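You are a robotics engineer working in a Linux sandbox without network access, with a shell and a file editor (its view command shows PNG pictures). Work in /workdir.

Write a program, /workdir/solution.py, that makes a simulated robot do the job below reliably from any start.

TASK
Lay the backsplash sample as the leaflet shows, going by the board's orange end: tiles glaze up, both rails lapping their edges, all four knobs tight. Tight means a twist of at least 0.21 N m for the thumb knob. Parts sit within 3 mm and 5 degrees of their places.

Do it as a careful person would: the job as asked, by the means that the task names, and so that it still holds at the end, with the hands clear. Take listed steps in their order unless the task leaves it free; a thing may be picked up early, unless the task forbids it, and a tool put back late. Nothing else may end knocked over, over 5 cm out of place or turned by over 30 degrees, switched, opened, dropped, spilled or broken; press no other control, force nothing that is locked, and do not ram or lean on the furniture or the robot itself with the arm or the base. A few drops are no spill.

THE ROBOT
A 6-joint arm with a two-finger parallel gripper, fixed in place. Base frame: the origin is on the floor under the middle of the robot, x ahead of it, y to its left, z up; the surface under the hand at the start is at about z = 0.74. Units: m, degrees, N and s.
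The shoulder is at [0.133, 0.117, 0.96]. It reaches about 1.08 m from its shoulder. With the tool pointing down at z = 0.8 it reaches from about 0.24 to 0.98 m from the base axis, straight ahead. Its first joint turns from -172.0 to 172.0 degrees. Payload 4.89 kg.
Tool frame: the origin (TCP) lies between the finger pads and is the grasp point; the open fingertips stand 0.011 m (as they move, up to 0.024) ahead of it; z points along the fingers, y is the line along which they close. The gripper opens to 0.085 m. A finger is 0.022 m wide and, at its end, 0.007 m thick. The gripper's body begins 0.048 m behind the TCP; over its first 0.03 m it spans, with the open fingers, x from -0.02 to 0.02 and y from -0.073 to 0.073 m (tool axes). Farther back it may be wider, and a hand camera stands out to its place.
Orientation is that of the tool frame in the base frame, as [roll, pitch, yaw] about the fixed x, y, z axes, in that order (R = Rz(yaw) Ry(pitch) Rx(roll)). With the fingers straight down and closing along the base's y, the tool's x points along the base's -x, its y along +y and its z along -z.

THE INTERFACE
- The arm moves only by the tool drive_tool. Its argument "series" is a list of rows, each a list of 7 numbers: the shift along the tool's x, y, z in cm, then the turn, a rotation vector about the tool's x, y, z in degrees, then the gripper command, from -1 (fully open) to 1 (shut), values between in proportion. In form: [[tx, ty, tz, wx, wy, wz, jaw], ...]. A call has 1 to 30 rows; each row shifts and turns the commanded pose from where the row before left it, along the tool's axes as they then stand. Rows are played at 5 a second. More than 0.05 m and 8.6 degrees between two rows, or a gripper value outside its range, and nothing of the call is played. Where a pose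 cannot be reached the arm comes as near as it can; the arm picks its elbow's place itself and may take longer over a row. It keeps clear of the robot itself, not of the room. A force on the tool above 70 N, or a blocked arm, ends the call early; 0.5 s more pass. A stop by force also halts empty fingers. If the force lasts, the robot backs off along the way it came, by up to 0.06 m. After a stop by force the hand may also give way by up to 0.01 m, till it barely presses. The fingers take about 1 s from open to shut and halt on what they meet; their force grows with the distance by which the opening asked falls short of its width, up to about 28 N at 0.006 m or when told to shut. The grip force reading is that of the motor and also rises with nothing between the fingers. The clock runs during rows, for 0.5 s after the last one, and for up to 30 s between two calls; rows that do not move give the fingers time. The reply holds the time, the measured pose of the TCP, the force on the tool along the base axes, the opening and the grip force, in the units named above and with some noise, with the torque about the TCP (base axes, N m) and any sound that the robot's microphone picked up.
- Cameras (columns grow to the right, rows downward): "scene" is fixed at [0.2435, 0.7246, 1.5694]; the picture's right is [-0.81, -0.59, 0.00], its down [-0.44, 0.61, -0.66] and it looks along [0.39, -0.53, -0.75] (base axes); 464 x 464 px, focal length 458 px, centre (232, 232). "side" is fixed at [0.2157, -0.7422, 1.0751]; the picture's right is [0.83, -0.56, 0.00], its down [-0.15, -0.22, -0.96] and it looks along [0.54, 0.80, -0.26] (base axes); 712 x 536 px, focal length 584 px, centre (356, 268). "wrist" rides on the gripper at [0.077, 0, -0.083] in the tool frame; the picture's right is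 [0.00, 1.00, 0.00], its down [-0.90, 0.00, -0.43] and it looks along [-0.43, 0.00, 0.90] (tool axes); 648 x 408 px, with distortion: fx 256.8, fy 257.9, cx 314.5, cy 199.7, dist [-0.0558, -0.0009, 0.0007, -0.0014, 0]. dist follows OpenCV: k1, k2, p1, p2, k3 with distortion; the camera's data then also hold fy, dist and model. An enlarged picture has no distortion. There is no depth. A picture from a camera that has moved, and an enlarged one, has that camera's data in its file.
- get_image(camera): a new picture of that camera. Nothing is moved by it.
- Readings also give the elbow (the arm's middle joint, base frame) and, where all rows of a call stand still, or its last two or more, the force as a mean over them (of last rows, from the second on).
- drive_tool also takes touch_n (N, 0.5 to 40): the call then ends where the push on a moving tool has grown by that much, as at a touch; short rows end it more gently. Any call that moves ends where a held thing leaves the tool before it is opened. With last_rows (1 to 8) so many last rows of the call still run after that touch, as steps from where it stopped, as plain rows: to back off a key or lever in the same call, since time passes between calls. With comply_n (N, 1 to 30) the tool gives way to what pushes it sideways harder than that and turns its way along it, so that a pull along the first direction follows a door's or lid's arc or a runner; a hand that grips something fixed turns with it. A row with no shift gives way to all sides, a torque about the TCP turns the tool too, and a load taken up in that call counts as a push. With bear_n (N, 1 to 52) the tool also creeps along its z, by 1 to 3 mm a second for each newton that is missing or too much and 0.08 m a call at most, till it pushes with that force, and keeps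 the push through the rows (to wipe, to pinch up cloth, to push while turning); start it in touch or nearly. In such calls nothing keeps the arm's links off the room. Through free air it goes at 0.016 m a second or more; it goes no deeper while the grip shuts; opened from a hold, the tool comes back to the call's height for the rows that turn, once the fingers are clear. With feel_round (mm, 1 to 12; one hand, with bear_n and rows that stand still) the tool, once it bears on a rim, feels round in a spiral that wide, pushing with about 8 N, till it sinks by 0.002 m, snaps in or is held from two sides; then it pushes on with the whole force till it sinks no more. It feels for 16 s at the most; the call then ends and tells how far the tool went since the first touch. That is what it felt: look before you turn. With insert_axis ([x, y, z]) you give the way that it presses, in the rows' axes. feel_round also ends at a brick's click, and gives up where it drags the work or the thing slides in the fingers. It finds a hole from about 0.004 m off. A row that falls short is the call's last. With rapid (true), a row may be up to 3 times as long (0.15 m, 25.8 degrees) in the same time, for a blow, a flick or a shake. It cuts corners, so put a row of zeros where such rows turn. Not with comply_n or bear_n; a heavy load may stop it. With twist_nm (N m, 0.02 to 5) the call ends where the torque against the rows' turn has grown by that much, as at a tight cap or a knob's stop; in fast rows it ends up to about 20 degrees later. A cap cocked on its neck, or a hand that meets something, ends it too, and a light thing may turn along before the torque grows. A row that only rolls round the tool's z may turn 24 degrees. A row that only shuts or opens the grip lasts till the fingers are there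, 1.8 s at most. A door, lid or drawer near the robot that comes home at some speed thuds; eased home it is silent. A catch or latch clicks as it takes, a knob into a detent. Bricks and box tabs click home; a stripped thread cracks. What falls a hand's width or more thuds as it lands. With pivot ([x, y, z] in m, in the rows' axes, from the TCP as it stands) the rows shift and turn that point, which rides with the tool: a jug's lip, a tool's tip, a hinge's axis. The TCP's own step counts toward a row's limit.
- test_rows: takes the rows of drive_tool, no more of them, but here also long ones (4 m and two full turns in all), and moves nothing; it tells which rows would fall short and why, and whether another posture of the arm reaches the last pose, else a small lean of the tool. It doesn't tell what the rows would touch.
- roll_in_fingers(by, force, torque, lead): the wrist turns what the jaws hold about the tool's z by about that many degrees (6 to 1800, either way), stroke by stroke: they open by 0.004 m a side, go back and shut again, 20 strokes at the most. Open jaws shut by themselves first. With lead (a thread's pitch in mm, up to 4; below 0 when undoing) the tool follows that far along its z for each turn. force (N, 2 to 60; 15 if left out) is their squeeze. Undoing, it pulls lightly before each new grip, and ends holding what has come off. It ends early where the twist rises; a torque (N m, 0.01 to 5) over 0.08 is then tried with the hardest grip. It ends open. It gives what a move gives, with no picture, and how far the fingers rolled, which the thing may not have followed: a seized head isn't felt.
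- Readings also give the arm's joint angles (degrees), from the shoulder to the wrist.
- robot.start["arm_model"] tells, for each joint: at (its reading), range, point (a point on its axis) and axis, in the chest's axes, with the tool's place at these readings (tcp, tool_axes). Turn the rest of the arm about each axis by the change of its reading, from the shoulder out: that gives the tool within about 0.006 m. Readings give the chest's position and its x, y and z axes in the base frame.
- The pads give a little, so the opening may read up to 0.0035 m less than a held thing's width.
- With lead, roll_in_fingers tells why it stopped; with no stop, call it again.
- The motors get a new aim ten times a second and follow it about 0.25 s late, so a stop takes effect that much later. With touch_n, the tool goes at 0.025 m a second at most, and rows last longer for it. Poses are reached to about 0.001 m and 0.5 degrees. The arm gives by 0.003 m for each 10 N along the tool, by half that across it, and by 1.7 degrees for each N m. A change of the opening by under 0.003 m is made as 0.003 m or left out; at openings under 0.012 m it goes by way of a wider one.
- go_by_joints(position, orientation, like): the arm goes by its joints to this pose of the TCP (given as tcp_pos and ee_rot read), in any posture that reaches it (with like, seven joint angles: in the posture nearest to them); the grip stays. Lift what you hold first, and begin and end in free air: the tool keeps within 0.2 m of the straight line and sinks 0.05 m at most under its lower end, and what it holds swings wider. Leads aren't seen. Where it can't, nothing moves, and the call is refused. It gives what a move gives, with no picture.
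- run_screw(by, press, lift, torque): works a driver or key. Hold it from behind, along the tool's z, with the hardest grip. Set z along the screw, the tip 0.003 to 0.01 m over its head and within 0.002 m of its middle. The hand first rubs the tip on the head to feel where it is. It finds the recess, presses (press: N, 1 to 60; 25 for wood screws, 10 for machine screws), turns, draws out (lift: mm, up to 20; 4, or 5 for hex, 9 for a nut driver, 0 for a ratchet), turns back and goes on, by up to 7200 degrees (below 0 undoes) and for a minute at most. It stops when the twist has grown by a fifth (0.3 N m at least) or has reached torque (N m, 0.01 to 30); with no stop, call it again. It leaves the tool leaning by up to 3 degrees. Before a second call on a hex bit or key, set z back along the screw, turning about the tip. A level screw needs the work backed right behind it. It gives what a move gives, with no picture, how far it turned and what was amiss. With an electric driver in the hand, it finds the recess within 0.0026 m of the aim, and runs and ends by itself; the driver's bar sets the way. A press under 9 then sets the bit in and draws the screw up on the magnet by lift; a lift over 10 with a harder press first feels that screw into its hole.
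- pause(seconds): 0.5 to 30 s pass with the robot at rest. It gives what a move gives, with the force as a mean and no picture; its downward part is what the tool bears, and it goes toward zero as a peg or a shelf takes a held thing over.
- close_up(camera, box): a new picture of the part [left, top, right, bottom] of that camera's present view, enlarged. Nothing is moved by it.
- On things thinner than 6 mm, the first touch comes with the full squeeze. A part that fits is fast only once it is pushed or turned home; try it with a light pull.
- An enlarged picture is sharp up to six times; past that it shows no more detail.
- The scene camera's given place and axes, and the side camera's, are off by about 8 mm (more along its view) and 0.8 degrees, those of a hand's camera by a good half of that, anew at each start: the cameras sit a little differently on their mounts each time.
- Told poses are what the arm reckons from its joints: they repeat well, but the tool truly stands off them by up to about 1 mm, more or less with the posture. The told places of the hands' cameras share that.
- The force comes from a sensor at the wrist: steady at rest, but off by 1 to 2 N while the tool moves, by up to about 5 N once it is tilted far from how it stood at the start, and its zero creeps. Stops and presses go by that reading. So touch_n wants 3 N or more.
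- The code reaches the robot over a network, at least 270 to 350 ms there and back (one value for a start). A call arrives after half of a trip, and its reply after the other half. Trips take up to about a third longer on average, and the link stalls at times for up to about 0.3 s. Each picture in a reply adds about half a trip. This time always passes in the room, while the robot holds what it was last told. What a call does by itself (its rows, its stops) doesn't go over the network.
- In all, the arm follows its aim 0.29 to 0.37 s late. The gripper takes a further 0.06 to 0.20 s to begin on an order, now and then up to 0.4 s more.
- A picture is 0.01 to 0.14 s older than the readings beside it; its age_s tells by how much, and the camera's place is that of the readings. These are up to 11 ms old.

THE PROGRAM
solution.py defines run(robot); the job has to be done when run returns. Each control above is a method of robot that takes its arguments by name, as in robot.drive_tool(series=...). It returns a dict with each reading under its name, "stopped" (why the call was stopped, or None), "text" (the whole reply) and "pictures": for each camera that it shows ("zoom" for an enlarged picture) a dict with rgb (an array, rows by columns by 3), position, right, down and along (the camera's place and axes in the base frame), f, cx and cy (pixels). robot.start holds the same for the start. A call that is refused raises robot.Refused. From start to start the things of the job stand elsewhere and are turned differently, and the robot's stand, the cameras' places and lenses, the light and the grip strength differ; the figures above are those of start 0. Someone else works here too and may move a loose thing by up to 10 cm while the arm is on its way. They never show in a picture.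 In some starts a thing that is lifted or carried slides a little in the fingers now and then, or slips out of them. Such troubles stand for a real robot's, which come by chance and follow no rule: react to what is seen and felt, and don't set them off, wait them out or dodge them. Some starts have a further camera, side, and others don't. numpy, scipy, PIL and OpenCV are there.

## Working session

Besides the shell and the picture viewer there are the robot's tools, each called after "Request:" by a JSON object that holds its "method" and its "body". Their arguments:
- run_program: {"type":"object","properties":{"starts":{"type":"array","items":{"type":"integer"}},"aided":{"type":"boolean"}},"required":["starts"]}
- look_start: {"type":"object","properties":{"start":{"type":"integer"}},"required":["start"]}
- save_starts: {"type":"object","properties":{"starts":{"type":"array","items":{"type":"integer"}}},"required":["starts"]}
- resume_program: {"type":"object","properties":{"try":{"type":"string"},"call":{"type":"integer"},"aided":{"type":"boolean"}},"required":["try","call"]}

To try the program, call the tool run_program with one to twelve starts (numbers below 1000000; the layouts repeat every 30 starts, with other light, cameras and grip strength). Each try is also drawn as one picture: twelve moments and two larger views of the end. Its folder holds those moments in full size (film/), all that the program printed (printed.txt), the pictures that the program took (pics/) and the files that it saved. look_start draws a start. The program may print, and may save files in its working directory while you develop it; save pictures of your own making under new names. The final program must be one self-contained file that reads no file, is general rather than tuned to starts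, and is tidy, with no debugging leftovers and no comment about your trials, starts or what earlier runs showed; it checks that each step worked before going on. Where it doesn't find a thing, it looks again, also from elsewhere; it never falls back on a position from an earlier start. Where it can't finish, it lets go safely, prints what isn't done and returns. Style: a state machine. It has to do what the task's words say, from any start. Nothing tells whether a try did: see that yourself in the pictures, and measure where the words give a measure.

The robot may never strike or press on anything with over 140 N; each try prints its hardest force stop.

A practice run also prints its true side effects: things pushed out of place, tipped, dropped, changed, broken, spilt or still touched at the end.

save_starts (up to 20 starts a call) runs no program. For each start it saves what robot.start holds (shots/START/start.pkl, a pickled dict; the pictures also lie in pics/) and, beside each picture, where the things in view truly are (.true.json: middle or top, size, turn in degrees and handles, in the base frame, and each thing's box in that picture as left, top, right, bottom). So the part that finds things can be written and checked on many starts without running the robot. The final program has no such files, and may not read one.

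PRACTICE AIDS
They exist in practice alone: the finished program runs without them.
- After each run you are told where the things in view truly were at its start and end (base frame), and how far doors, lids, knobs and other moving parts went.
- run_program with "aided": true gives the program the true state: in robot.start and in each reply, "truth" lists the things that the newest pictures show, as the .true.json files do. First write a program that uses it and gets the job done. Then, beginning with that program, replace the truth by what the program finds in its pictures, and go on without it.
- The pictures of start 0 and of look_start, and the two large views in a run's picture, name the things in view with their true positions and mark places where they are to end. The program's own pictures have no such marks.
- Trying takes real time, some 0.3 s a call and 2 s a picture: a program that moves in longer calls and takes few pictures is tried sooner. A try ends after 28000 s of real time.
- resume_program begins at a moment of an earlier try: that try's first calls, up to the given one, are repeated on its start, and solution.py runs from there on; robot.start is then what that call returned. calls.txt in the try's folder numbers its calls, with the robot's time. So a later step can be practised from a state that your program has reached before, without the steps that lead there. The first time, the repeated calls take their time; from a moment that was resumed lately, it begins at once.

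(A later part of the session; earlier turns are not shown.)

```bash
cd /workdir && cat src/b_vision.py src/c_map.py
```

```text
# ---------------------------------------------------------------------------------------------
# Pictures and edge fits
# ---------------------------------------------------------------------------------------------

Edges = namedtuple("Edges", "points along outward step weight")
Found = namedtuple("Found", "points across offsets weight strength")
Fit = namedtuple("Fit", "frame support")

# The colour step to be expected across an edge, going outward, as weights on red, green and blue.
ANY_STEP, DARKER, BRIGHTER = (0.0, 0.0, 0.0), (-0.4, -0.4, -0.4), (0.4, 0.4, 0.4)
REDDER, WARMER = (1.3, -1.0, -0.3), (1.0, 0.0, -1.0)
BLOOM = 0.0002  # by this much a shiny edge seems to stand out
EDGE_NOISE = 0.00015
COLOUR_AXES = np.array([[0.2, 0.2, 0.2], [1.0, 0.0, -1.0], [-0.6, 1.2, -0.6]], np.float32)


class View:
    """A wrist picture, with the tool's pose and the camera's mount correction."""

    def __init__(self, picture, tool, opening, mount):
        self.rgb = picture["rgb"].astype(np.float32)
        axes = np.stack([picture["right"], picture["down"], picture["along"]], axis=1)
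        self.told = Frame(picture["position"], Rotation.from_matrix(axes).as_matrix())
        self.focal, self.centre = picture["f"], np.array([picture["cx"], picture["cy"]]) - 0.5
        self.tool, self.opening = tool, opening
        self.remount(mount)

    def remount(self, mount):
        self.eye = self.told @ mount

    def project(self, points):
        local = self.eye.inner(points)
        pixels = local[..., :2] / np.maximum(local[..., 2:], 1e-3) * self.focal + self.centre
        return np.clip(pixels, -2e4, 2e4).astype(np.float32)

    def sample(self, points, image=None):
        image = self.rgb if image is None else image
        return cv2.remap(image, self.project(points), None, cv2.INTER_LINEAR)

    def clear_mask(self, bodies=(), hand_margin=0.0015):
        """1 where neither the gripper nor one of the bodies is in the way."""
        mask = np.ones(self.rgb.shape[:2], np.float32)
        hand = [self.tool.outer(body) for body in gripper_bodies(self.opening)]
        for group, margin in ((hand, int(hand_margin / 0.1 * self.focal)), (bodies, 1)):
            for body in group:
                hull = cv2.convexHull(np.round(self.project(body)).astype(np.int32))
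                cv2.fillConvexPoly(mask, hull, 0)
                cv2.polylines(mask, [hull], True, 0, 2 * margin + 1)
        return mask


def straight_edge(start, end, outward, step, weight=1.0, pitch=0.003):
    start, end = np.asarray(start, float), np.asarray(end, float)
    count = max(2, int(np.linalg.norm(end - start) / pitch))
    return Edges(np.linspace(start, end, count), *[np.tile(value, (count, 1)) for value in
                                                   (unit(end - start), outward, step)],
                 np.full(count, weight / count))


def round_edge(centre, radius, step, weight=1.0, count=36):
    outward = ring(1.0, 0.0, count)
    return Edges(centre + radius * outward, np.cross(UP, outward), outward,
                 np.tile(step, (count, 1)), np.full(count, weight / count))


def joined(tables):
    return type(tables[0])(*[np.concatenate(column) for column in zip(*tables)])


def chosen(edges, keep):
    return Edges(*[column[keep] for column in edges])


def block_edges(xs, ys, eye, rounding, depth, far_step, near_step, near_weight, inset):
    """Outline of a block: the top's rounded edge where a side is hidden, else a line on the side."""
    edges = []
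    corners = np.array([(xs[0], ys[0], 0), (xs[1], ys[0], 0), (xs[1], ys[1], 0), (xs[0], ys[1], 0)])
    for start, end in zip(corners, np.roll(corners, -1, axis=0)):
        along = unit(end - start)
        outward = np.cross(along, UP)
        beyond = (eye - start) @ outward
        if beyond > 0:
            shift, step, weight = -depth * UP, near_step, near_weight
        else:
            grazing = unit(eye[2] * outward - beyond * UP)
            shift, step, weight = rounding * (grazing - outward - UP), far_step, 1.0
        edges.append(straight_edge(start + inset * along + shift, end - inset * along + shift,
                                   outward, step, weight))
    return edges


def part_edges(kind, eye):
    """The edges of a part that show from the eye, all in the part's frame."""
    length, width, _ = SIZE[kind]
    half_width = width / 2 + (BLOOM if kind in ("liner", "rail") else 0.0)
    xs, ys = (-length / 2, length / 2), (-half_width, half_width)
    if kind in TILES:
        return joined(block_edges(xs, ys, eye, GLAZE_ROUND, GLAZE_DEPTH, ANY_STEP, REDDER, 1.0, 0.003))
    if kind == "rail":
        holes = [round_edge([x, y, 0.0], RAIL_HOLE_RADIUS - BLOOM, BRIGHTER, 2.0) for x, y in RAIL_HOLES]
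        return joined(block_edges(xs, ys, eye, 0.0, 0.0, ANY_STEP, ANY_STEP, 0.5, 0.002) + holes)
    rim = round_edge(np.zeros(3), width / 2, BRIGHTER, 2.0, 72)
    facing = rim.outward @ eye > width / 2
    rim.points[facing, 2] = -KNOB_GRIP_HEIGHT
    rim.weight[facing] *= 0.3
    return joined([rim, round_edge(np.zeros(3), KNOB_BORE_RADIUS, ANY_STEP, 2.0)])


def board_edges(eye):
    """The ribs' edges and the board's outline as they show from the eye, in the board's frame."""
    edges = block_edges(BOARD_X, (-BOARD_Y, BOARD_Y), eye, BOARD_ROUND, BOARD_THICK,
                        WARMER, WARMER, 0.2, 0.01)
    edges = [chosen(edge, (edge.points[:, 0] > ORANGE_X) | (abs(edge.points[:, 1]) > 0.06)) for edge in edges]
    for start, end in RIBS:
        start, end = np.array([*start, RIB_HEIGHT]), np.array([*end, RIB_HEIGHT])
        along = unit(end - start)
        for outward in (np.cross(along, UP), np.cross(UP, along)):
            hidden_side = (eye - start) @ outward < RIB_WIDTH / 2
            shift = outward * RIB_WIDTH / 2
            edges.append(straight_edge(start + 0.005 * along + shift, end - 0.005 * along + shift,
                                       outward, DARKER, 1.0 if hidden_side else 0.3, 0.004))
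    return joined(edges)


def measure_edges(view, mask, frame, edges, reach):
    """Seeks each visible edge point across its edge, up to reach from where the frame puts it."""
    points, along = frame.outer(edges.points), edges.along @ frame.R.T
    across = unit(np.cross(along, points - view.eye.p))
    across *= np.sign(np.sum(across * (edges.outward @ frame.R.T), axis=1, keepdims=True))
    nearby = points[:, None] + np.array([-0.001, 0.0, 0.001])[:, None] * across[:, None]
    seen = view.sample(nearby, mask).min(axis=1) > 0.99
    if not seen.any():
        return Found(points[seen], across[seen], *np.zeros((3, 0)))
    points, along, across, edges = points[seen], along[seen], across[seen], chosen(edges, seen)

    pitch = float(np.median(view.eye.inner(points)[:, 2])) / view.focal / 2
    half = int(reach / pitch) + 2
    offsets = np.arange(-half - 5, half + 6) * pitch
    probes = points[:, None] + offsets[:, None] * across[:, None]
    profile = np.mean([view.sample(probes + k * pitch * along[:, None]) for k in (-2, 0, 2)], axis=0)
    slope = gaussian_filter1d(profile, 1.8, axis=1, order=1)[:, 5:-5]
    response = np.where(edges.step.any(axis=1)[:, None], np.einsum("nsc,nc->ns", slope, edges.step),
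                        np.linalg.norm(slope @ COLOUR_AXES.T, axis=2))
    response *= view.sample(probes[:, 5:-5], mask) > 0.99
    before, middle, after = response[:, :-2], response[:, 1:-1], response[:, 2:]
    offsets = offsets[6:-6]
    peaks = middle * ((middle >= before) & (middle > after))
    rows, best = np.arange(len(points)), np.argmax(peaks * np.exp(-0.5 * (offsets / reach) ** 2), axis=1)
    before, middle, after = before[rows, best], middle[rows, best], after[rows, best]
    found = offsets[best] + pitch * np.clip(
        0.5 * (after - before) / np.maximum(2 * middle - before - after, 1e-6), -1, 1)
    return Found(points, across, found, edges.weight, np.clip((peaks[rows, best] - 0.7) / 1.5, 0, 1))


def motion_rows(frame, found):
    """How a shift and a turn of the frame move the edge points across their edges."""
    across = found.across @ frame.R
    return np.hstack([across, np.radians(np.cross(frame.inner(found.points), across))])


def robust_step(rows, found, spread, drift, scale):
    """Least-squares step that sheds outliers; spread and drift are the prior's width and offset."""
    step = np.zeros(rows.shape[1])
    for tolerance in scale * np.array([1.0, 0.7, 0.5, 0.4, 0.4]):
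        misfit = (found.offsets - rows @ step) / tolerance
        trust = found.weight * found.strength / (1 + misfit ** 2) ** 2 / EDGE_NOISE ** 2
        step = np.linalg.solve(rows.T @ (trust[:, None] * rows) + np.diag(1 / spread ** 2),
                               rows.T @ (trust * found.offsets) - drift / spread ** 2)
    in_place = (found.strength > 0.1) & (abs(found.offsets - rows @ step) < 0.0006)
    return step, float(np.average(in_place, weights=found.weight))


def fit_edges(views, model, guess, spread, reach, covers=()):
    """Fits a model's pose to its edges in the views.

    spread says how far the pose may stray from the guess, along and about each of its axes.
    The fit's support is the share of the visible edges that were found in their place.
    """
    masks = [view.clear_mask(covers) for view in views]
    frame, spread = guess, np.array(spread, float)
    for span in (reach, reach, (reach + 0.0012) / 2, (reach + 0.0036) / 4, 0.0012, 0.0012):
        found = joined([measure_edges(view, mask, frame, model(frame.inner(view.eye.p)), span)
                        for view, mask in zip(views, masks)])
        if len(found.points) < 10:
            return Fit(guess, 0.0)
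        moved = guess.inverse() @ frame
        step, support = robust_step(motion_rows(frame, found), found, spread,
                                    np.concatenate([moved.p, rotation_vector(moved.R)]), span)
        frame = frame.nudged(step[:3], step[3:])
    return Fit(frame, support)


def fit_part(views, kind, guess, spread, reach, covers=()):
    return fit_edges(views, lambda eye: part_edges(kind, eye), guess, spread, reach, covers)


def fit_mount(views, board, mount):
    """Fits the board's pose and the camera's mount together, to views from several sides."""
    spread = np.array([0.01, 0.01, 1e-6, 1e-4, 1e-4, 2.0, 0.01, 0.01, 0.01, 1.0, 1.0, 1.0])
    for span in (0.016, 0.012, 0.008, 0.004, 0.002, 0.0012, 0.0012):
        finds, rows = [], []
        for view in views:
            view.remount(mount)
            mask = view.clear_mask([board.outer(stud) for stud in STUD_BODIES])
            finds.append(measure_edges(view, mask, board, board_edges(board.inner(view.eye.p)), span))
            rows.append(np.hstack([motion_rows(board, finds[-1]), -motion_rows(view.eye, finds[-1])]))
        drift = np.concatenate([np.zeros(6), mount.p, rotation_vector(mount.R)])
        step, support = robust_step(np.vstack(rows), joined(finds), spread, drift, span)
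        board, mount = board.nudged(step[:3], step[3:6]), mount.nudged(step[6:9], step[9:])
    return Fit(board, support), mount


# ---------------------------------------------------------------------------------------------
# The map of the table
# ---------------------------------------------------------------------------------------------

TABLE_COLOUR = np.array([150.0, 116.0, 84.0], np.float32)
MAP_CORNER, MAP_SHAPE, MAP_PITCH = np.array([0.30, -0.80]), (500, 880), 0.002


def ramp(values, low, high):
    return np.clip((values - low) / (high - low), 0, 1).astype(np.float32)


def largest_patch(mask):
    count, labels, stats, _ = cv2.connectedComponentsWithStats(mask.astype(np.uint8))
    return labels == 1 + np.argmax(stats[1:, cv2.CC_STAT_AREA]) if count > 1 else mask > 0


def cells_under(points):
    """Marks the map's cells under a convex point set."""
    corners = np.rint((points[:, :2] - MAP_CORNER) / MAP_PITCH)[:, ::-1].astype(np.int32)
    return cv2.fillConvexPoly(np.zeros(MAP_SHAPE, np.uint8), cv2.convexHull(np.ascontiguousarray(corners)), 1)


class Mosaic:
    """The views seen from straight above on the plane at height z, sorted into colours.

    Each cell takes the median of the views, which rids it of the glaze's highlights.
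    """

    def __init__(self, views, z, covers=()):
        self.z = z
        cells = np.moveaxis(np.indices(MAP_SHAPE), 0, -1) * MAP_PITCH + MAP_CORNER
        points = np.dstack([cells, np.full(MAP_SHAPE, z)])
        colours, weights = [], []
        for view in views:
            colour = view.sample(points)
            steepness = unit(view.eye.p - points)[..., 2]
            seen = (view.sample(points, view.clear_mask(covers, 0.006)) > 0.99) & (steepness > 0.5)
            red, green, blue = np.moveaxis(colour, -1, 0)
            wood = seen & (red - blue > 0.25 * red) & (abs(green - (red + blue) / 2) < 0.2 * (red - blue))
            if wood.sum() > 2000:
                colours.append(colour * TABLE_COLOUR / np.median(colour[wood], axis=0))
                weights.append((seen * steepness ** 4).astype(np.float32))
        if not colours:
            raise Trouble("the table doesn't show in the pictures")
        colours, weights = np.array(colours), np.array(weights)
        order = np.argsort(colours.sum(axis=-1), axis=0)
        piled = np.cumsum(np.take_along_axis(weights, order, axis=0), axis=0)
        median = np.take_along_axis(order, (piled < piled[-1] / 2).sum(axis=0)[None], axis=0)
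        self.colour = np.take_along_axis(colours, median[..., None], axis=0)[0]
        self.colour[piled[-1] == 0] = 0
        self.like = {name: layer * (piled[-1] > 0) for name, layer in self.sorted_colours().items()}

    def sorted_colours(self):
        red, green, blue = np.moveaxis(self.colour, -1, 0)
        total = red + green + blue + 1
        light, warm, leafy = total / TABLE_COLOUR.sum(), (red - blue) / total, (green - red) / total
        grey = ramp(warm, 0.14, 0.09) * ramp(warm, -0.2, -0.12) * ramp(leafy, 0.08, 0.04)
        dark = ramp(light, 1.0, 0.8) * grey
        return {"table": ramp(abs(warm - 0.19), 0.06, 0.04) * ramp(abs(light - 1), 0.35, 0.25),
                "orange": ramp(warm, 0.27, 0.33) * ramp(light, 0.9, 1.0),
                "green": ramp(leafy, 0.02, 0.06) * ramp((green - blue) / total, 0.0, 0.04),
                "blue": ramp(warm, -0.08, -0.16), "white": ramp(light, 1.35, 1.6) * grey,
                "rail": ramp(light, 0.85, 1.05) * grey, "grey": grey, "liner": dark, "knob": dark}

    @staticmethod
    def places(mask, stride=1):
        return np.argwhere(mask[::stride, ::stride]) * stride * MAP_PITCH + MAP_CORNER

    @staticmethod
    def look_up(layer, centres, angle, points):
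        """The layer's values under the points, for each centre that they are laid out about."""
        places = centres[:, None] + np.asarray(points)[:, :2] @ about_z(angle)[:2, :2].T
        cells = np.rint((places - MAP_CORNER) / MAP_PITCH).astype(int)
        return layer[np.clip(cells[..., 0], 0, MAP_SHAPE[0] - 1), np.clip(cells[..., 1], 0, MAP_SHAPE[1] - 1)]

    def best_match(self, layer, centres, angles, inside, outside):
        """Score, centre and angle at which the layer is most present inside and absent outside."""
        best = (0.0, None, None)
        for angle in angles if len(centres) else ():
            scores = (self.look_up(layer, centres, angle, inside).mean(axis=1)
                      - self.look_up(layer, centres, angle, outside).mean(axis=1))
            if scores.max() > best[0]:
                best = (scores.max(), centres[np.argmax(scores)], angle)
        return best

    def table_outline(self, board):
        """Convex outline of the bare wood that reaches up to the board."""
        wood = cv2.morphologyEx(np.uint8(self.like["table"] > 0.5), cv2.MORPH_OPEN, np.ones((15, 15)))
        labels = cv2.connectedComponents(wood)[1]
        around = cv2.dilate(cells_under(board.outer(BOARD_BODY)), np.ones((101, 101))) & wood
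        if not around.any():
            raise Trouble("no table shows around the board")
        return cv2.convexHull(np.float32(self.places(np.isin(labels, labels[around > 0]))))[:, 0]

    def find_board(self):
        """Place and angle of the board, from its orange end and its outline; None if not seen."""
        orange = self.places(largest_patch(self.like["orange"] > 0.5))
        if len(orange) < 150:
            return None
        centres = orange.mean(axis=0) + lattice(*[np.arange(-0.012, 0.0121, 0.002)] * 2)
        outline = joined(block_edges(BOARD_X, (-BOARD_Y, BOARD_Y), UP, 0.0, 0.0, ANY_STEP, ANY_STEP, 1, 0.01))
        points, outward = outline.points[::2] - [ORANGE_X, 0, 0], outline.outward[::2]
        inside, outside = [np.vstack([points + side * width * outward for width in (0.003, 0.009)])
                           for side in (-1, 1)]
        solid = np.maximum(self.like["grey"], self.like["orange"])
        score, centre, angle = self.best_match(solid, centres, np.arange(0, 360, 1.0), inside, outside)
        return (centre - ORANGE_X * heading(angle)[:2], angle) if score > 0.55 else None

    def find_leaflet(self):
        """Middle and facing of the leaflet's foot; None if not seen."""
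        paper = largest_patch(self.like["white"] > 0.5)
        if paper.sum() * MAP_PITCH ** 2 < 0.02:
            return None
        rim = self.places(cv2.morphologyEx(np.uint8(paper), cv2.MORPH_GRADIENT, np.ones((3, 3))) > 0, 2)
        along = np.linspace(-1, 1, 41) * (LEAFLET_HALF_WIDTH - 0.008)
        beside = (-LEAFLET_HALF_WIDTH - 0.012, LEAFLET_HALF_WIDTH + 0.012)
        outside = np.vstack([lattice((-0.005,), along), lattice(np.linspace(0.004, 0.02, 5), beside)])
        score, centre, angle = self.best_match(np.float32(paper), rim, np.arange(-45, 46, 1.0),
                                               lattice((0.005, 0.012), along), outside)
        return (centre, angle) if score > 0.6 else None

    def find_parts(self, kind, allowed):
        """Scores and poses of what looks like this kind of part, with its middle on allowed cells."""
        length, width, _ = SIZE[kind]
        layer, core = self.like[kind], int(0.6 * width / MAP_PITCH)
        centres = self.places((cv2.blur(layer, (core, core)) > 0.55) & allowed, 1 if width < 0.03 else 2)
        if kind == "knob":
            inside, angles = np.vstack([ring(0.007, 0.0, 8), ring(0.012, 0.0, 16)]), [0.0]
            sides = [round_edge(np.zeros(3), width / 2 + 0.002, ANY_STEP, count=24)]
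        else:
            inside = lattice(np.linspace(-1, 1, 12) * (length / 2 - 0.004),
                             np.linspace(-1, 1, 4) * (width / 2 - 0.004))
            angles = np.arange(0, 90 if length == width else 180, 0.25 / length)
            sides = [chosen(side, np.linspace(0, len(side.points) - 1, 6).astype(int)) for side in block_edges(
                (-length / 2, length / 2), (-width / 2, width / 2), UP, 0, 0, ANY_STEP, ANY_STEP, 1, 0.004)]
        outline, matches = joined(sides), []
        for angle in angles:
            fill = self.look_up(layer, centres, angle, inside).mean(axis=1)
            near = centres[fill > 0.7]
            within, beyond = [self.look_up(self.colour, near, angle, outline.points + reach * outline.outward)
                              for reach in (-0.004, 0.005)]
            contrast = np.linalg.norm((within - beyond) @ COLOUR_AXES.T, axis=-1)
            scores = fill[fill > 0.7] * np.mean(contrast / (contrast + 15), axis=1)
            matches += [(score, *centre, angle) for score, centre in zip(scores, near) if score > 0.48]
        found, matches = [], np.array(sorted(matches, reverse=True)).reshape(-1, 4)
        while len(matches):
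            score, x, y, angle = matches[0]
            frame = level(x, y, self.z, angle)
            found.append((score, self.lip_side(frame) if kind == "rail" else frame))
            local = abs(frame.inner(matches[:, 1:] * [1, 1, 0]))
            matches = matches[(local[:, 0] > length / 2 + 0.4 * width) | (local[:, 1] > 0.85 * width)]
        return found

    def lip_side(self, frame):
        """A rail's pose turned so that its holes are where the picture is darkest."""
        spots = np.array([(x + slide, y) for x, y in RAIL_HOLES for slide in np.arange(-0.008, 0.009, 0.002)])
        light = [self.look_up(self.colour, frame.p[None, :2], frame.angle + turn, spots).mean()
                 for turn in (0, 180)]
        return frame if light[0] <= light[1] else frame.nudged(np.zeros(3), 180 * UP)
```

```bash
cd /workdir && cat src/d_arm.py src/e_table.py
```

```text
# ---------------------------------------------------------------------------------------------
# The arm
# ---------------------------------------------------------------------------------------------

FINGERS_DOWN = np.diag([-1.0, 1.0, -1.0])
SHOULDER = np.array([0.06, 0.0, 0.96])
ARM_LENGTH, ARM_SIDE_STEP, WRIST_STEP, HAND_LENGTH = 0.811, 0.133, 0.0997, 0.242
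WRIST_ROLL_LIMIT = 168
UPRIGHT_REACH = 0.910  # from the first joint's axis, with the fingers straight down
TOUCH_N = 3.5


def radius_of(points):
    return np.linalg.norm(np.asarray(points)[..., :2] - SHOULDER[:2], axis=-1)


def bearing_of(point):
    return angle_of(point - SHOULDER)


class Pose(Frame):
    """A pose of the tool. At yaw 0 the camera faces +x; lean is a rotation vector about x and y."""

    def __init__(self, p, yaw, lean=(0.0, 0.0)):
        self.yaw, self.lean = float(yaw), np.array(lean, float)[:2]
        super().__init__(p, rotation([*self.lean, 0.0]) @ about_z(yaw) @ FINGERS_DOWN)

    def shifted(self, shift):
        return Pose(self.p + shift, self.yaw, self.lean)

    def toward(self, other, share):
        return Pose(self.p + share * (other.p - self.p), self.yaw + share * (other.yaw - self.yaw),
                    self.lean + share * (other.lean - self.lean))

    def steps_to(self, other, step):
        """Poses on the straight way to the other, with a gentle start and end."""
        turn = abs(other.yaw - self.yaw) + np.linalg.norm(other.lean - self.lean)
        count = max(1, int(np.ceil(np.linalg.norm(other.p - self.p) / step)), int(np.ceil(turn / 7.5)))
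        shares = np.append(np.arange(count) + 0.5 if count > 2 else np.arange(1, count), count) / count
        return [self.toward(other, share) for share in shares]

    def wrist(self):
        """The first joint's angle, and the places of the wrist's hinge and of the forearm's end."""
        centre = self.p - HAND_LENGTH * self.R[:, 2]
        first = bearing_of(centre) - np.degrees(np.arcsin(min(1.0, ARM_SIDE_STEP / radius_of(centre))))
        side = heading(first + 90)
        hinge = centre - WRIST_STEP * unit(np.cross(self.R[:, 2], side))
        return first, hinge, hinge - ARM_SIDE_STEP * side

    def within_reach(self):
        first, _, forearm = self.wrist()
        return (np.linalg.norm(forearm - SHOULDER) <= ARM_LENGTH and radius_of(self.p) > 0.3
                and abs(self.yaw - first) <= WRIST_ROLL_LIMIT)


def leaning(lean, bearing):
    """The lean that swings the fingers out toward a bearing."""
    return -lean * heading(bearing + 90)


class Arm:
    """Drives the tool to poses. Rows are relative, so it keeps an estimate of the robot's aim."""

    def __init__(self, robot):
        self.robot, self.reading = robot, robot.start
        self.opening = WIDE_OPEN
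        self.mount = Frame(np.zeros(3), np.eye(3))
        self.take_stock()

    @property
    def tool(self):
        return Frame(self.reading["tcp_pos"],
                     Rotation.from_euler("xyz", self.reading["ee_rot"], degrees=True).as_matrix())

    @property
    def width(self):
        return self.reading["width"]

    def take_stock(self):
        """Takes the measured pose for the aim, after the robot has gone its own way."""
        self.aim, joints = self.tool, self.reading["joint angles"]
        axis = np.cross(-UP, self.aim.R[:, 2])
        lean = unit(axis) * np.degrees(np.arcsin(min(1.0, np.linalg.norm(axis))))
        yaw = angle_of((rotation(-lean) @ self.aim.R @ FINGERS_DOWN)[:, 0])
        wound = joints[0] - joints[-1]
        self.pose = Pose(self.aim.p, wound + wrap(yaw - wound), lean)

    def follow(self, poses, touch=None, pressing=False):
        """Goes through the poses, one a row. Tells whether it ended at a touch."""
        jaw = float(np.clip(1 - 2 * self.opening / WIDE_OPEN, -1, 1))
        options = {"touch_n": touch} if touch else {}
        poses = poses + poses[-1:]
        for first in range(0, len(poses), 30):
            rows = []
            for pose in poses[first:first + 30]:
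                step = self.aim.inverse() @ pose
                rows.append([*(100 * step.p).tolist(), *rotation_vector(step.R).tolist(), jaw])
                self.aim = self.pose = pose
            try:
                self.reading = self.robot.drive_tool(series=rows, **options)
            except self.robot.Refused as refusal:
                self.take_stock()
                raise Trouble(f"a move was refused: {refusal}")
            stopped = self.reading["stopped"]
            if stopped:
                self.take_stock()
                if touch and "as was asked" in stopped:
                    self.pose = Pose(self.pose.p, pose.yaw, pose.lean)
                    return True
                raise Trouble(stopped)
        if not pressing:
            error = self.aim.inverse() @ self.tool
            self.aim = self.aim.nudged(0.6 * error.p, 0.6 * rotation_vector(error.R))
        return False

    def move(self, pose, step=0.035, touch=None, pressing=False):
        return self.follow(self.pose.steps_to(pose, step), touch, pressing)

    def settle(self, pose, points, tolerance):
        """Hops up and back till these points of the tool are in place; small steps would stick."""
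        for _ in range(12):
            error = self.tool.outer(points) - pose.outer(points)
            if np.linalg.norm(error[:, :2], axis=1).max() < tolerance and abs(error[:, 2].mean()) < 2 * tolerance:
                return
            self.follow([pose.shifted(0.0025 * UP), pose])
            tolerance *= 1.07

    def feel_down(self, pose, beyond=0.003):
        """Goes down to meet something at the pose. Gives the touch's height over it, or None."""
        near = pose.shifted(0.005 * UP)
        touched = self.pose.p[2] > near.p[2] + 0.001 and self.move(near, 0.004, TOUCH_N + 1)
        if touched or self.move(pose.shifted(-beyond * UP), 0.001, TOUCH_N):
            return self.tool.p[2] - pose.p[2]
        return None

    def grip(self, opening):
        if opening != self.opening:
            self.opening = opening
            self.follow([self.pose], pressing=True)

    def roll(self, **options):
        try:
            self.reading = self.robot.roll_in_fingers(**options)
        except self.robot.Refused as refusal:
            raise Trouble(f"rolling was refused: {refusal}")
        self.opening = self.width
        self.take_stock()
        return self.reading

    def look(self, box):
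        """A picture of this part of the wrist camera's view; a washed-out one is taken again."""
        for _ in range(3):
            picture = self.robot.close_up(camera="wrist", box=list(box))["pictures"]["zoom"]
            if 35 < np.median(picture["rgb"]) < 235:
                break
        return View(picture, self.tool, self.width, self.mount)


# ---------------------------------------------------------------------------------------------
# What lies where, and how a part can be got at
# ---------------------------------------------------------------------------------------------

Grasp = namedtuple("Grasp", "turn lead depth")
Plan = namedtuple("Plan", "cost part grasp shift blockers")

GRIP_DEPTH = {"knob": 0.009, "rail": 0.006, **dict.fromkeys(TILES, 0.006)}
FINGER_PLAY = 0.006
LEAFLET_MARGIN = 0.012
BLOCKER_COST = 0.3
NO_SHIFT = np.zeros((1, 3))
DRAGS = np.array([length * heading(angle) for length in np.arange(0.008, 0.22, 0.008)
                  for angle in range(0, 360, 10)])


def hand_points(opening):
    return np.vstack([*gripper_bodies(opening), CAMERA_AND_WRIST])


def open_for(kind):
    return SIZE[kind][1] + FINGER_PLAY + (0.002 if kind == "knob" else 0.0)


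def grasp_pose(part, grasp):
    """The tool's pose for a grasp: turned from the part's length, led toward the camera."""
    normal = part.frame.R[:, 2]
    lean = unit(np.cross(UP, normal)) * part.frame.slant
    along = about_z(grasp.turn)[:, 0]
    yaw = angle_of(rotation(-lean) @ part.frame.R @ along)
    bearing = bearing_of(part.frame.p)
    p = part.frame.outer(-grasp.lead * along + (tip_ahead(SIZE[part.kind][1]) - grasp.depth) * UP)
    return Pose(p, bearing + wrap(yaw - bearing), lean)


def leads_for(slot):
    """How far off its middle a part may be gripped."""
    if slot.kind == "rail":
        return (0.03,)  # brings the nearer hole into the camera's view
    if slot.kind in ("knob", "blue"):
        return (0.0,)
    by_stud = any(abs(slot.x - x) < 0.02 and abs(slot.y - y) < 0.05 for x, y in STUDS)
    return (0.012, -0.012) if by_stud else (0.0, 0.012, -0.012)


class Table:
    """The board, the leaflet, the loose parts and the laid ones."""

    def __init__(self):
        self.z = TABLE_Z
        self.outline = self.board = self.leaflet = None
        self.loose, self.laid = [], []

    @property
    def open_slots(self):
        return [slot for slot in SLOTS if slot not in self.laid]

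    def seat(self, slot):
        return self.board @ seat_of(slot)

    def laid_bodies(self, but=None):
        return [self.seat(slot).outer(body_of(slot.kind)) for slot in self.laid if slot != but]

    def stud_bodies(self):
        return [self.board.outer(stud) for stud in STUD_BODIES]

    def board_body(self):
        return self.board.outer(BOARD_BODY + RIB_HEIGHT * UP * (BOARD_BODY[:, 2:] == 0))

    def obstacles(self, but=None, movable=True):
        """Bodies with the loose parts that they belong to (None for what stays put)."""
        fixed = [self.board_body(), self.leaflet.outer(LEAFLET_BODY), *self.stud_bodies(), *self.laid_bodies()]
        return ([(body, None) for body in fixed]
                + [(part.body, part) for part in self.loose if part is not but and movable])

    def travel_floor(self):
        """The height above which hand and load pass over everything but the leaflet."""
        if self.board is None:
            return self.z + 0.06
        bodies = self.stud_bodies() + self.laid_bodies() + [part.body for part in self.loose]
        return max(body[:, 2].max() for body in bodies) + 0.007

    def clear_of_leaflet(self, pose, points):
        if self.leaflet is None:
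            return True
        return (leaflet_distance(self.leaflet, pose.outer(points)) > LEAFLET_MARGIN
                and leaflet_distance(self.leaflet, np.array(pose.wrist()[1:])) > 0.065 + LEAFLET_MARGIN)

    def allows(self, pose, points, floor=0.0):
        """Whether the arm reaches the pose, these points of the tool being clear and above a floor."""
        return (pose.within_reach() and self.clear_of_leaflet(pose, points)
                and pose.outer(points)[:, 2].min() >= floor)

    def bears(self, body, shifts, margin):
        """For each shift, whether the body's middle lies on the table, that far from its edge."""
        return np.array([cv2.pointPolygonTest(self.outline, tuple(place), True) > margin
                         for place in (body.mean(axis=0) + shifts)[:, :2].tolist()])

    def grasps(self, part, leads):
        turns = range(0, 360, {"knob": 15, "blue": 90}.get(part.kind, 180))
        depth = GRIP_DEPTH[part.kind]
        raised = part.body[:, 2].max() > self.z + SIZE[part.kind][2] + 0.003
        depths = (depth, 0.0045, 0.0033) if raised else (depth,)
        return [Grasp(*choice) for choice in itertools.product(turns, leads, depths)]

    def plan(self, part, leads, shifts, keep=()):
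        """The cheapest way to a grasp: a drag by one of the shifts, after clearing other parts away."""
        body, length = part.body, np.linalg.norm(shifts, axis=1)
        moving, bottom = length > 0, body[:, 2].min()
        others = [(other, owner) for other, owner in self.obstacles(part)
                  if gap(body, other)[0] < length.max() + 0.04]
        price = np.array([np.inf if owner is None or owner in keep else BLOCKER_COST for _, owner in others])
        crossed = np.zeros((len(others), len(shifts)), bool)
        for row, (other, _) in zip(crossed, others):
            if moving.any() and other[:, 2].max() > bottom + 0.002:
                row |= gap(body, other, shifts, swept=True) < min(0.005, gap(body, other)[0] - 0.0005)
        base = np.where(~moving | self.bears(body, shifts, 0.04), length + 0.05 * moving, np.inf)
        best, points = Plan(np.inf, part, None, None, []), hand_points(open_for(part.kind))
        for grasp in self.grasps(part, leads):
            pose = grasp_pose(part, grasp)
            askew = abs(pose.yaw - bearing_of(pose.p))
            if askew > 135:
                continue
            fingers = [pose.outer(finger[finger[:, 2] > 0]) for finger in finger_bodies(open_for(part.kind))]
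            blocked = crossed.copy()
            for finger, (row, (other, _)) in itertools.product(fingers, zip(blocked, others)):
                if other[:, 2].max() > finger[:, 2].min() - 0.0005:
                    row |= gap(finger, other, shifts) < np.where(moving, 0.007, 0.0012)
            costs = (base + np.where(blocked, price[:, None], 0).sum(axis=0) + 0.00005 * askew
                     + 0.5 * abs(grasp.lead) + 10 * (GRIP_DEPTH[part.kind] - grasp.depth))
            costs[radius_of(pose.p + shifts) > UPRIGHT_REACH - 0.012 * moving] = np.inf
            for index in np.argsort(costs):
                if costs[index] >= best.cost:
                    break
                if self.clear_of_leaflet(pose.shifted(shifts[index]), points):
                    blockers = [owner for hit, (_, owner) in zip(blocked[:, index], others) if hit]
                    best = Plan(costs[index], part, grasp, shifts[index] if moving[index] else None, blockers)
        return best

    def best_plan(self, parts, leads, keep=()):
        """The plan for the part that is easiest to get; drags are weighed only where needed."""
        for shifts in (NO_SHIFT, np.vstack([NO_SHIFT, DRAGS])):
            best = min((self.plan(part, leads, shifts, keep) for part in parts), key=lambda plan: plan.cost)
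            if best.cost < BLOCKER_COST:
                break
        if best.cost == np.inf:
            raise Trouble(f"no way shows to get at the {best.part.kind} part")
        return best

    def free_spots(self, kind, near, reserved=()):
        """Poses on the bare table with room for a part and the fingers, nearest first."""
        places = lattice(np.arange(0.3, 1.0, 0.015), np.arange(-0.8, 0.96, 0.015), (0.0,))
        places = places[(radius_of(places) < UPRIGHT_REACH - 0.03) & (radius_of(places) > 0.4)]
        spots = []
        for angle in (0, 90) if kind != "rail" else (0,):
            body = level(0.0, 0.0, 0.0, angle).outer(body_of(kind))
            free = places
            for corner in body[:len(body):max(1, len(body) // 8)]:
                free = free[self.bears(corner[None], free, 0.015)]
            for other in [other for other, _ in self.obstacles()] + list(reserved):
                free = free[gap(body, other, free) > 0.026]
            spots += [level(x, y, self.z + SIZE[kind][2], angle) for x, y, _ in free]
        return sorted(spots, key=lambda spot: np.linalg.norm(spot.p[:2] - near[:2]))
```

View /workdir/start0/pics/000_scene.png

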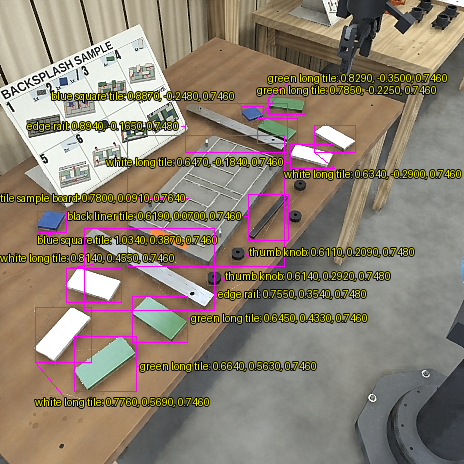

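```bash
cd /workdir && cat solution.py dev/load.py dev/t4.py dev/t5.py dev/t7.py dev/truth.py dev/mont.py dev/plot.py; ls runs runs/010_start31 runs/008_start0
```

```text
import numpy as np, cv2
from scipy.spatial.transform import Rotation
DOWN = np.diag([-1.0, 1.0, -1.0])
def turn(v): return Rotation.from_rotvec(v, degrees=True).as_matrix()
def turn_of(m): return Rotation.from_matrix(m).as_rotvec(degrees=True)
def about_z(a): return turn([0, 0, a])
class Pose:
    def __init__(s,p,yaw=0.,tilt=(0.,0.)):
        s.p=np.array(p,float); s.yaw=float(yaw); s.tilt=np.array(tilt,float)
        s.R=turn([*s.tilt,0])@about_z(yaw)@DOWN
class Arm:
    def __init__(s,robot):
        s.robot=robot; s.reading=robot.start; s.opening=.085
        s.aim_p,s.aim_R=s.measured(); s.pose=Pose(s.aim_p,0)
    def measured(s):
        return np.array(s.reading['tcp_pos']),Rotation.from_euler('xyz',s.reading['ee_rot'],degrees=True).as_matrix()
    def move(s,g,step=.04,still=1):
        a=s.pose
        n=int(max(1,np.ceil(np.linalg.norm(g.p-a.p)/step),np.ceil((abs(g.yaw-a.yaw)+np.linalg.norm(g.tilt-a.tilt))/8)))
        rows=[]; jaw=float(np.clip(1-s.opening/.0425,-1,1))
        for t in np.arange(1,n+1)/n:
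            w=Pose(a.p+t*(g.p-a.p),a.yaw+t*(g.yaw-a.yaw),a.tilt+t*(g.tilt-a.tilt))
            rows.append([*map(float,100*s.aim_R.T@(w.p-s.aim_p)),*map(float,turn_of(s.aim_R.T@w.R)),jaw]); s.aim_p,s.aim_R=w.p,w.R
        rows+=[[0]*6+[jaw]]*still
        for i in range(0,len(rows),30):
            s.reading=s.robot.drive_tool(series=rows[i:i+30])
            if s.reading['stopped']: print('STOP',s.reading['stopped']); break
        s.pose=g; p,R=s.measured()
        print(np.round((p-g.p)*1000,1),np.round(turn_of(R@g.R.T),2))
        k=1 if s.reading['stopped'] else .5
        s.aim_p=s.aim_p+k*(p-s.aim_p); s.aim_R=turn(k*turn_of(R@s.aim_R.T))@s.aim_R
import pickle
def run(robot):
    A=Arm(robot); shots=[]; things={}
    def note(r):
        for t in r.get('truth',[]): things[(t['name'],tuple(t['centre']))]=t
    note(robot.start)
    def shot(tag,box,info=None):
        r=robot.close_up(camera='wrist',box=box); note(r)
        shots.append(dict(tag=tag,pic=r['pictures']['zoom'],reading={k:v for k,v in A.reading.items() if k not in('pictures','truth')},truth=r.get('truth'),info=info))
    A.move(Pose([*A.pose.p[:2],1.11]))
    P=[(az,.56,1.13,0) for az in(-35,-8,20,47)]+[(az,.76,1.10,10) for az in(47,20,-8,-35)]
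    for az,r,z,lean in P:
        d=about_z(az)[:,0]
        A.move(Pose([.06+r*d[0],r*d[1],z],az,-lean*about_z(az)[:2,1])); shot('survey',[0,0,648,408])
    b=[t for t in things.values() if 'board' in t['name']][0]; c=np.array(b['centre'][:2]); by=(b['yaw']+180)%180-90
    A.move(Pose([c[0]-.15,c[1],1.05],by))
    for yaw,du,dv in((0,0,0),(90,-.03,.03),(-90,-.03,-.03)):
        A.move(Pose([c[0]+du-.02,c[1]+dv,.93],by+yaw)); shot('board',[108,0,540,272])
    seen={}
    for t in sorted(things.values(),key=lambda t:t['centre'][1]):
        n=t['name']; c=np.array(t['centre'][:2])
        if 'board' in n or np.hypot(c[0]-.06,c[1])>.89 or seen.get(n,0)>=(2 if 'rail' in n or 'knob' in n else 1): continue
        seen[n]=seen.get(n,0)+1
        yaw=(t['yaw']+(90 if t['size'][1]>t['size'][0] else 0)+90)%180-90
        if 'knob' in n: yaw=0
        if 'blue' in n: yaw=(yaw+45)%90-45
        if 'blue' in n and c[0]>b['centre'][0]+.1: continue
        d=about_z(yaw)[:2,0]
        A.move(Pose([b['centre'][0]-.05,(c[1]+A.pose.p[1])/2,.9],0))
        if 'rail' in n:
            for o in(-.11,.02):
                q=c+o*d; q[0]-=max(0,np.hypot(q[0]-.06,q[1])-.88)
                A.move(Pose([*q,.89],yaw)); shot('part',[108,0,540,272] if o<0 else [108,60,540,332],t)
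        else:
            A.move(Pose([*c,.86],yaw)); shot('part',[108,20,540,292],t)
    pickle.dump(dict(shots=shots,things=list(things.values())),open('data.pkl','wb'))
import pickle,glob,numpy as np
np.set_printoptions(precision=2,suppress=True,linewidth=200)
def source(*parts): return ''.join(open(f).read() for f in sorted(glob.glob('/workdir/src/[a-z]_*.py')) if not parts or f.split('/')[-1][0] in parts)
import sys; sys.path.insert(0,'dev')
from t3 import *
import collections,time
def calib(s):
    D=pickle.load(open(f'runs/010_start{s}/data.pkl','rb')); b=D['things'][0]
    B=level(*b['centre'][:2],.76,b['yaw']).nudged([.009,0,0])
    V=[mk(x) for x in D['shots'] if x['tag']=='board']
    f,m=fit_mount(V,B.nudged([.004,-.003,0],[0,0,1]),I)
    for v in V: v.remount(m)
    return D,B,V,f,m
if __name__=='__main__':
  stat=collections.defaultdict(list)
  for s in (31,33,35,36,42,52,56,57):
    t=time.time(); D,B,V,f,m=calib(s); t=time.time()-t
    F=[fit_edges([v],board_edges,f.frame,[.01,.01,.01,1,1,3],.002) for v in V]
    print(s,round(t,2),round(f.support,2),B.inner(f.frame.p)*1000,m.p*1000,rotation_vector(m.R),[(f.frame.inner(g.frame.p)*1000).round(2).tolist() for g in F])
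    for v in V:
        e=board_edges(f.frame.inner(v.eye.p))
        P,A,O,_,W=measure_edges(v,v.clear_mask(),f.frame,e._replace(weight=e.weight*0+1),.003)
        L=f.frame.inner(P); A=A@f.frame.R
        for l,a,o,w in zip(L,A,O,W):
            out=abs(l[1])>.1 or l[0]>.179 or l[0]<-.19
            side=('x' if abs(a[0])>abs(a[1]) else 'y')+('+' if a[np.argmax(abs(a[:2]))]>0 else '-')
            stat[('out',side,'bot' if l[2]<-.01 else 'top') if out else ('rib','hid' if a[2]>0 else 'vis')].append((o*1000,w))
  for k in sorted(stat):
    a=np.array(stat[k]); print(k,len(a),np.percentile(a[a[:,1]>.05,0],[10,25,50,75,90]),a[:,1].mean().round(2))
  v=V[0]; im=cv2.resize(v.rgb.astype('u1'),None,fx=2.5,fy=2.5,interpolation=cv2.INTER_CUBIC)
  P,A,O,_,W=measure_edges(v,v.clear_mask(),f.frame,board_edges(f.frame.inner(v.eye.p)),.002)
  for p,q,w in zip(v.project(P),v.project(P+A*O[:,None]),W):
    cv2.circle(im,tuple(np.round((p+.5)*2.5-.5).astype(int)),1,(255,0,0),-1)
  cv2.imwrite('/tmp/m.png',im[...,::-1])
import sys; sys.path.insert(0,'dev')
from t4 import *
def kind_of(n): return {'black':'liner','blue ':'blue','green':'green','white':'white','edge ':'rail','thumb':'knob'}.get(n[:5])
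def true_frame(t):
    k=kind_of(t['name']); return level(*t['centre'][:2],.74+SIZE[k][2],t['yaw']+(90 if k=='liner' else 0))
def draw(v,f,e,sc=1.):
    im=cv2.resize(v.rgb.astype('u1'),None,fx=sc,fy=sc,interpolation=cv2.INTER_CUBIC)
    P,A,O,_,W=measure_edges(v,v.clear_mask(),f,e,.001)
    if len(P):
      for p,o,w in zip(v.project(P),O,W): cv2.circle(im,tuple(np.round((p+.5)*sc-.5).astype(int)),1,(255,255,0) if w>.05 and abs(o)<.0005 else (255,0,0),-1)
    return im
if __name__=='__main__':
  res=collections.defaultdict(list); ims=collections.defaultdict(list); stat=collections.defaultdict(list)
  for s in (31,33,35,36,42,52,56,57):
    D,B,V,f,m=calib(s)
    G=collections.defaultdict(list)
    for x in D['shots']:
        if x['tag']=='part': G[(x['info']['name'],tuple(x['info']['centre']))].append(x)
    for xs in G.values():
        t=xs[0]['info']; k=kind_of(t['name']); T=true_frame(t); vs=[mk(x,m) for x in xs]
        best=None
        for flip in ((0,180) if k=='rail' else (0,)):
            g=fit_part(vs,k,T.nudged([.002,-.002,0],[0,0,flip+1]),[.005,.005,1e-4,.01,.01,3],.004)
            if best is None or g.support>best.support: best=g; fl=flip
        g2=fit_part(vs,k,best.frame,[.005,.005,.005,3,3,3],.002); d=best.frame.inverse()@g2.frame
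        res[k].append([s,fl,best.support,*(best.frame.p-T.p)[:2]*1000,wrap(best.frame.angle-T.angle,180),g2.support,*d.p*1000,*rotation_vector(d.R)])
        for v in vs:
            ims[k].append(draw(v,best.frame,part_edges(k,best.frame.inner(v.eye.p))))
            e=part_edges(k,best.frame.inner(v.eye.p)); P,A,O,_,W=measure_edges(v,v.clear_mask(),best.frame,e,.002)
            L=best.frame.inner(P); A=A@best.frame.R
            for l,a,o,w in zip(L,A,O,W):
                if k=='knob': key=('bore' if np.hypot(*l[:2])<.006 else 'rim','low' if l[2]<-.005 else 'top')
                elif k=='rail' and abs(l[1])<.012 and abs(l[0])<.15: key=('hole',int(np.sign(l[0])*np.sign(a[0])) if abs(a[0])>.6 else 0, int(np.sign(a[1])) if abs(a[0])<=.6 else 0)
                else: key=('end' if abs(a[0])>abs(a[1]) else 'side','low' if l[2]<-.005 else 'top')
                stat[(k,*key)].append((o*1000,w))
  for k in res: print(k); print(np.array(res[k])[:9])
  for k in sorted(stat):
    a=np.array(stat[k]); print(k,len(a),np.percentile(a[a[:,1]>.05,0],[10,50,90]),a[:,1].mean().round(2))
import sys; sys.path.insert(0,'dev')
from t5 import *
import t3
exec(source('c'))
for s in (31,33,35,36,42,52,56,57):
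    D,B,V,f,m=calib(s); t=time.time()
    vs=[mk(x) for x in D['shots'][:8]]
    M=Mosaic(vs,.76); b=M.find_board(); 
    print(s,'board',(b[0]-f.frame.p[:2])*1000,round(wrap(b[1]-f.frame.angle),1),end=' ')
    for v in vs: v.remount(m)
    M=Mosaic(vs,.74); lf=M.find_leaflet(); print('leaf',lf,end=' ')
    L=level(*lf[0],.74,lf[1]); M=Mosaic(vs,.754,[L.outer(LEAFLET_BODY)]); T=M.table_outline(); print('table',T.min(0),T.max(0))
    allowed=np.zeros(MAP_SHAPE,'u1'); cell=lambda P: cv2.convexHull(np.rint((P[:,:2]-MAP_CORNER)/MAP_PITCH).astype('i4')[:,::-1].copy())
    cv2.fillConvexPoly(allowed,cell(T),1); cv2.fillConvexPoly(allowed,cell(f.frame.outer(BOARD_BODY)),0)
    for k in SIZE:
        out=[]
        for sc,fr in M.find_parts(k,allowed>0):
            tr=min([true_frame(t) for t in D['things'] if kind_of(t['name'])==k],key=lambda q:np.linalg.norm(q.p-fr.p))
            out.append('%.2f:%.0f/%.0f'%(sc,np.linalg.norm((tr.p-fr.p)[:2])*1000,wrap(tr.angle-fr.angle,{'blue':90,'knob':.1,'rail':360}.get(k,180))))
        print('  ',k,*out,end='')
    print('  t',round(time.time()-t,1))
import json,glob,numpy as np,pickle
def truth(s):
    th={}
    for f in glob.glob(f'/workdir/shots/{s}/pics/*.true.json'):
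        for t in json.load(open(f))['things']:
            th[(t['name'],tuple(t['centre']))]=t
    return [th[k] for k in sorted(th)]
def start(s): return pickle.load(open(f'/workdir/shots/{s}/start.pkl','rb'))
import sys
from PIL import Image
def mont(files,out,cols,sc=1.0):
    ims=[Image.open(f).convert('RGB') for f in files]
    ims=[i.resize((int(i.width*sc),int(i.height*sc)),Image.LANCZOS) for i in ims]
    w=max(i.width for i in ims);h=max(i.height for i in ims)
    M=Image.new('RGB',(w*cols,h*((len(ims)+cols-1)//cols)))
    for k,i in enumerate(ims): M.paste(i,(k%cols*w,k//cols*h))
    M.save(out)
if __name__=='__main__':
    mont(sys.argv[4:],sys.argv[1],int(sys.argv[2]),float(sys.argv[3]))
import sys; sys.path.insert(0,'/workdir/dev')
from truth import *
import cv2
def rect(c,yaw,L,W):
    a=np.radians(yaw); u=np.array([np.cos(a),np.sin(a)]); v=np.array([-u[1],u[0]])
    return np.array([c+sx*L/2*u+sy*W/2*v for sx,sy in((1,1),(-1,1),(-1,-1),(1,-1))])
S=330
def px(p): p=np.atleast_2d(p); return np.stack([(0.72-p[:,1])*S,(1.25-p[:,0])*S],1).astype(np.int32)
ims=[]
for s in range(30):
    im=np.full((int(.8*S),int(1.3*S),3),(82,120,165),np.uint8)
    cv2.circle(im,tuple(px([0.06,0])[0]),int(.915*S),(0,0,255),1)
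    for t in truth(s):
        n=t['name']; col={'blue':(200,80,30),'gree':(60,160,60),'whit':(255,255,255),'blac':(0,0,0),'edge':(190,190,190),'thum':(30,30,30),'tile':(130,130,130)}.get(n[:4],(0,255,255))
        sz=t['size']; cv2.fillPoly(im,[px(rect(np.array(t['centre'][:2]),t['yaw'],sz[0],sz[1]))],col)
    cv2.putText(im,str(s),(5,20),0,.7,(0,255,255),2); im[:,0]=0; im[0]=0
    ims.append(im)
cv2.imwrite('/tmp/lay.png',np.vstack([np.hstack(ims[i*5:i*5+5]) for i in range(6)]))
print(truth(0)[0], truth(0)[-1])
for s in range(30):
    st=start(s); print(s,st['tcp_pos'],st['ee_rot'],st['joint angles'],list(st['pictures']))
runs:
002_start0
004_start0
005_start0
006_start0
007_start0
008_start0
009_start0
009_start7
010_start31
010_start33
010_start35
010_start36
010_start42
010_start52
010_start56
010_start57

runs/008_start0:
calls.txt
film
film.png
pics
printed.txt
shots.pkl
solution.py

runs/010_start31:
calls.txt
data.pkl
film
film.png
pics
printed.txt
solution.py
```

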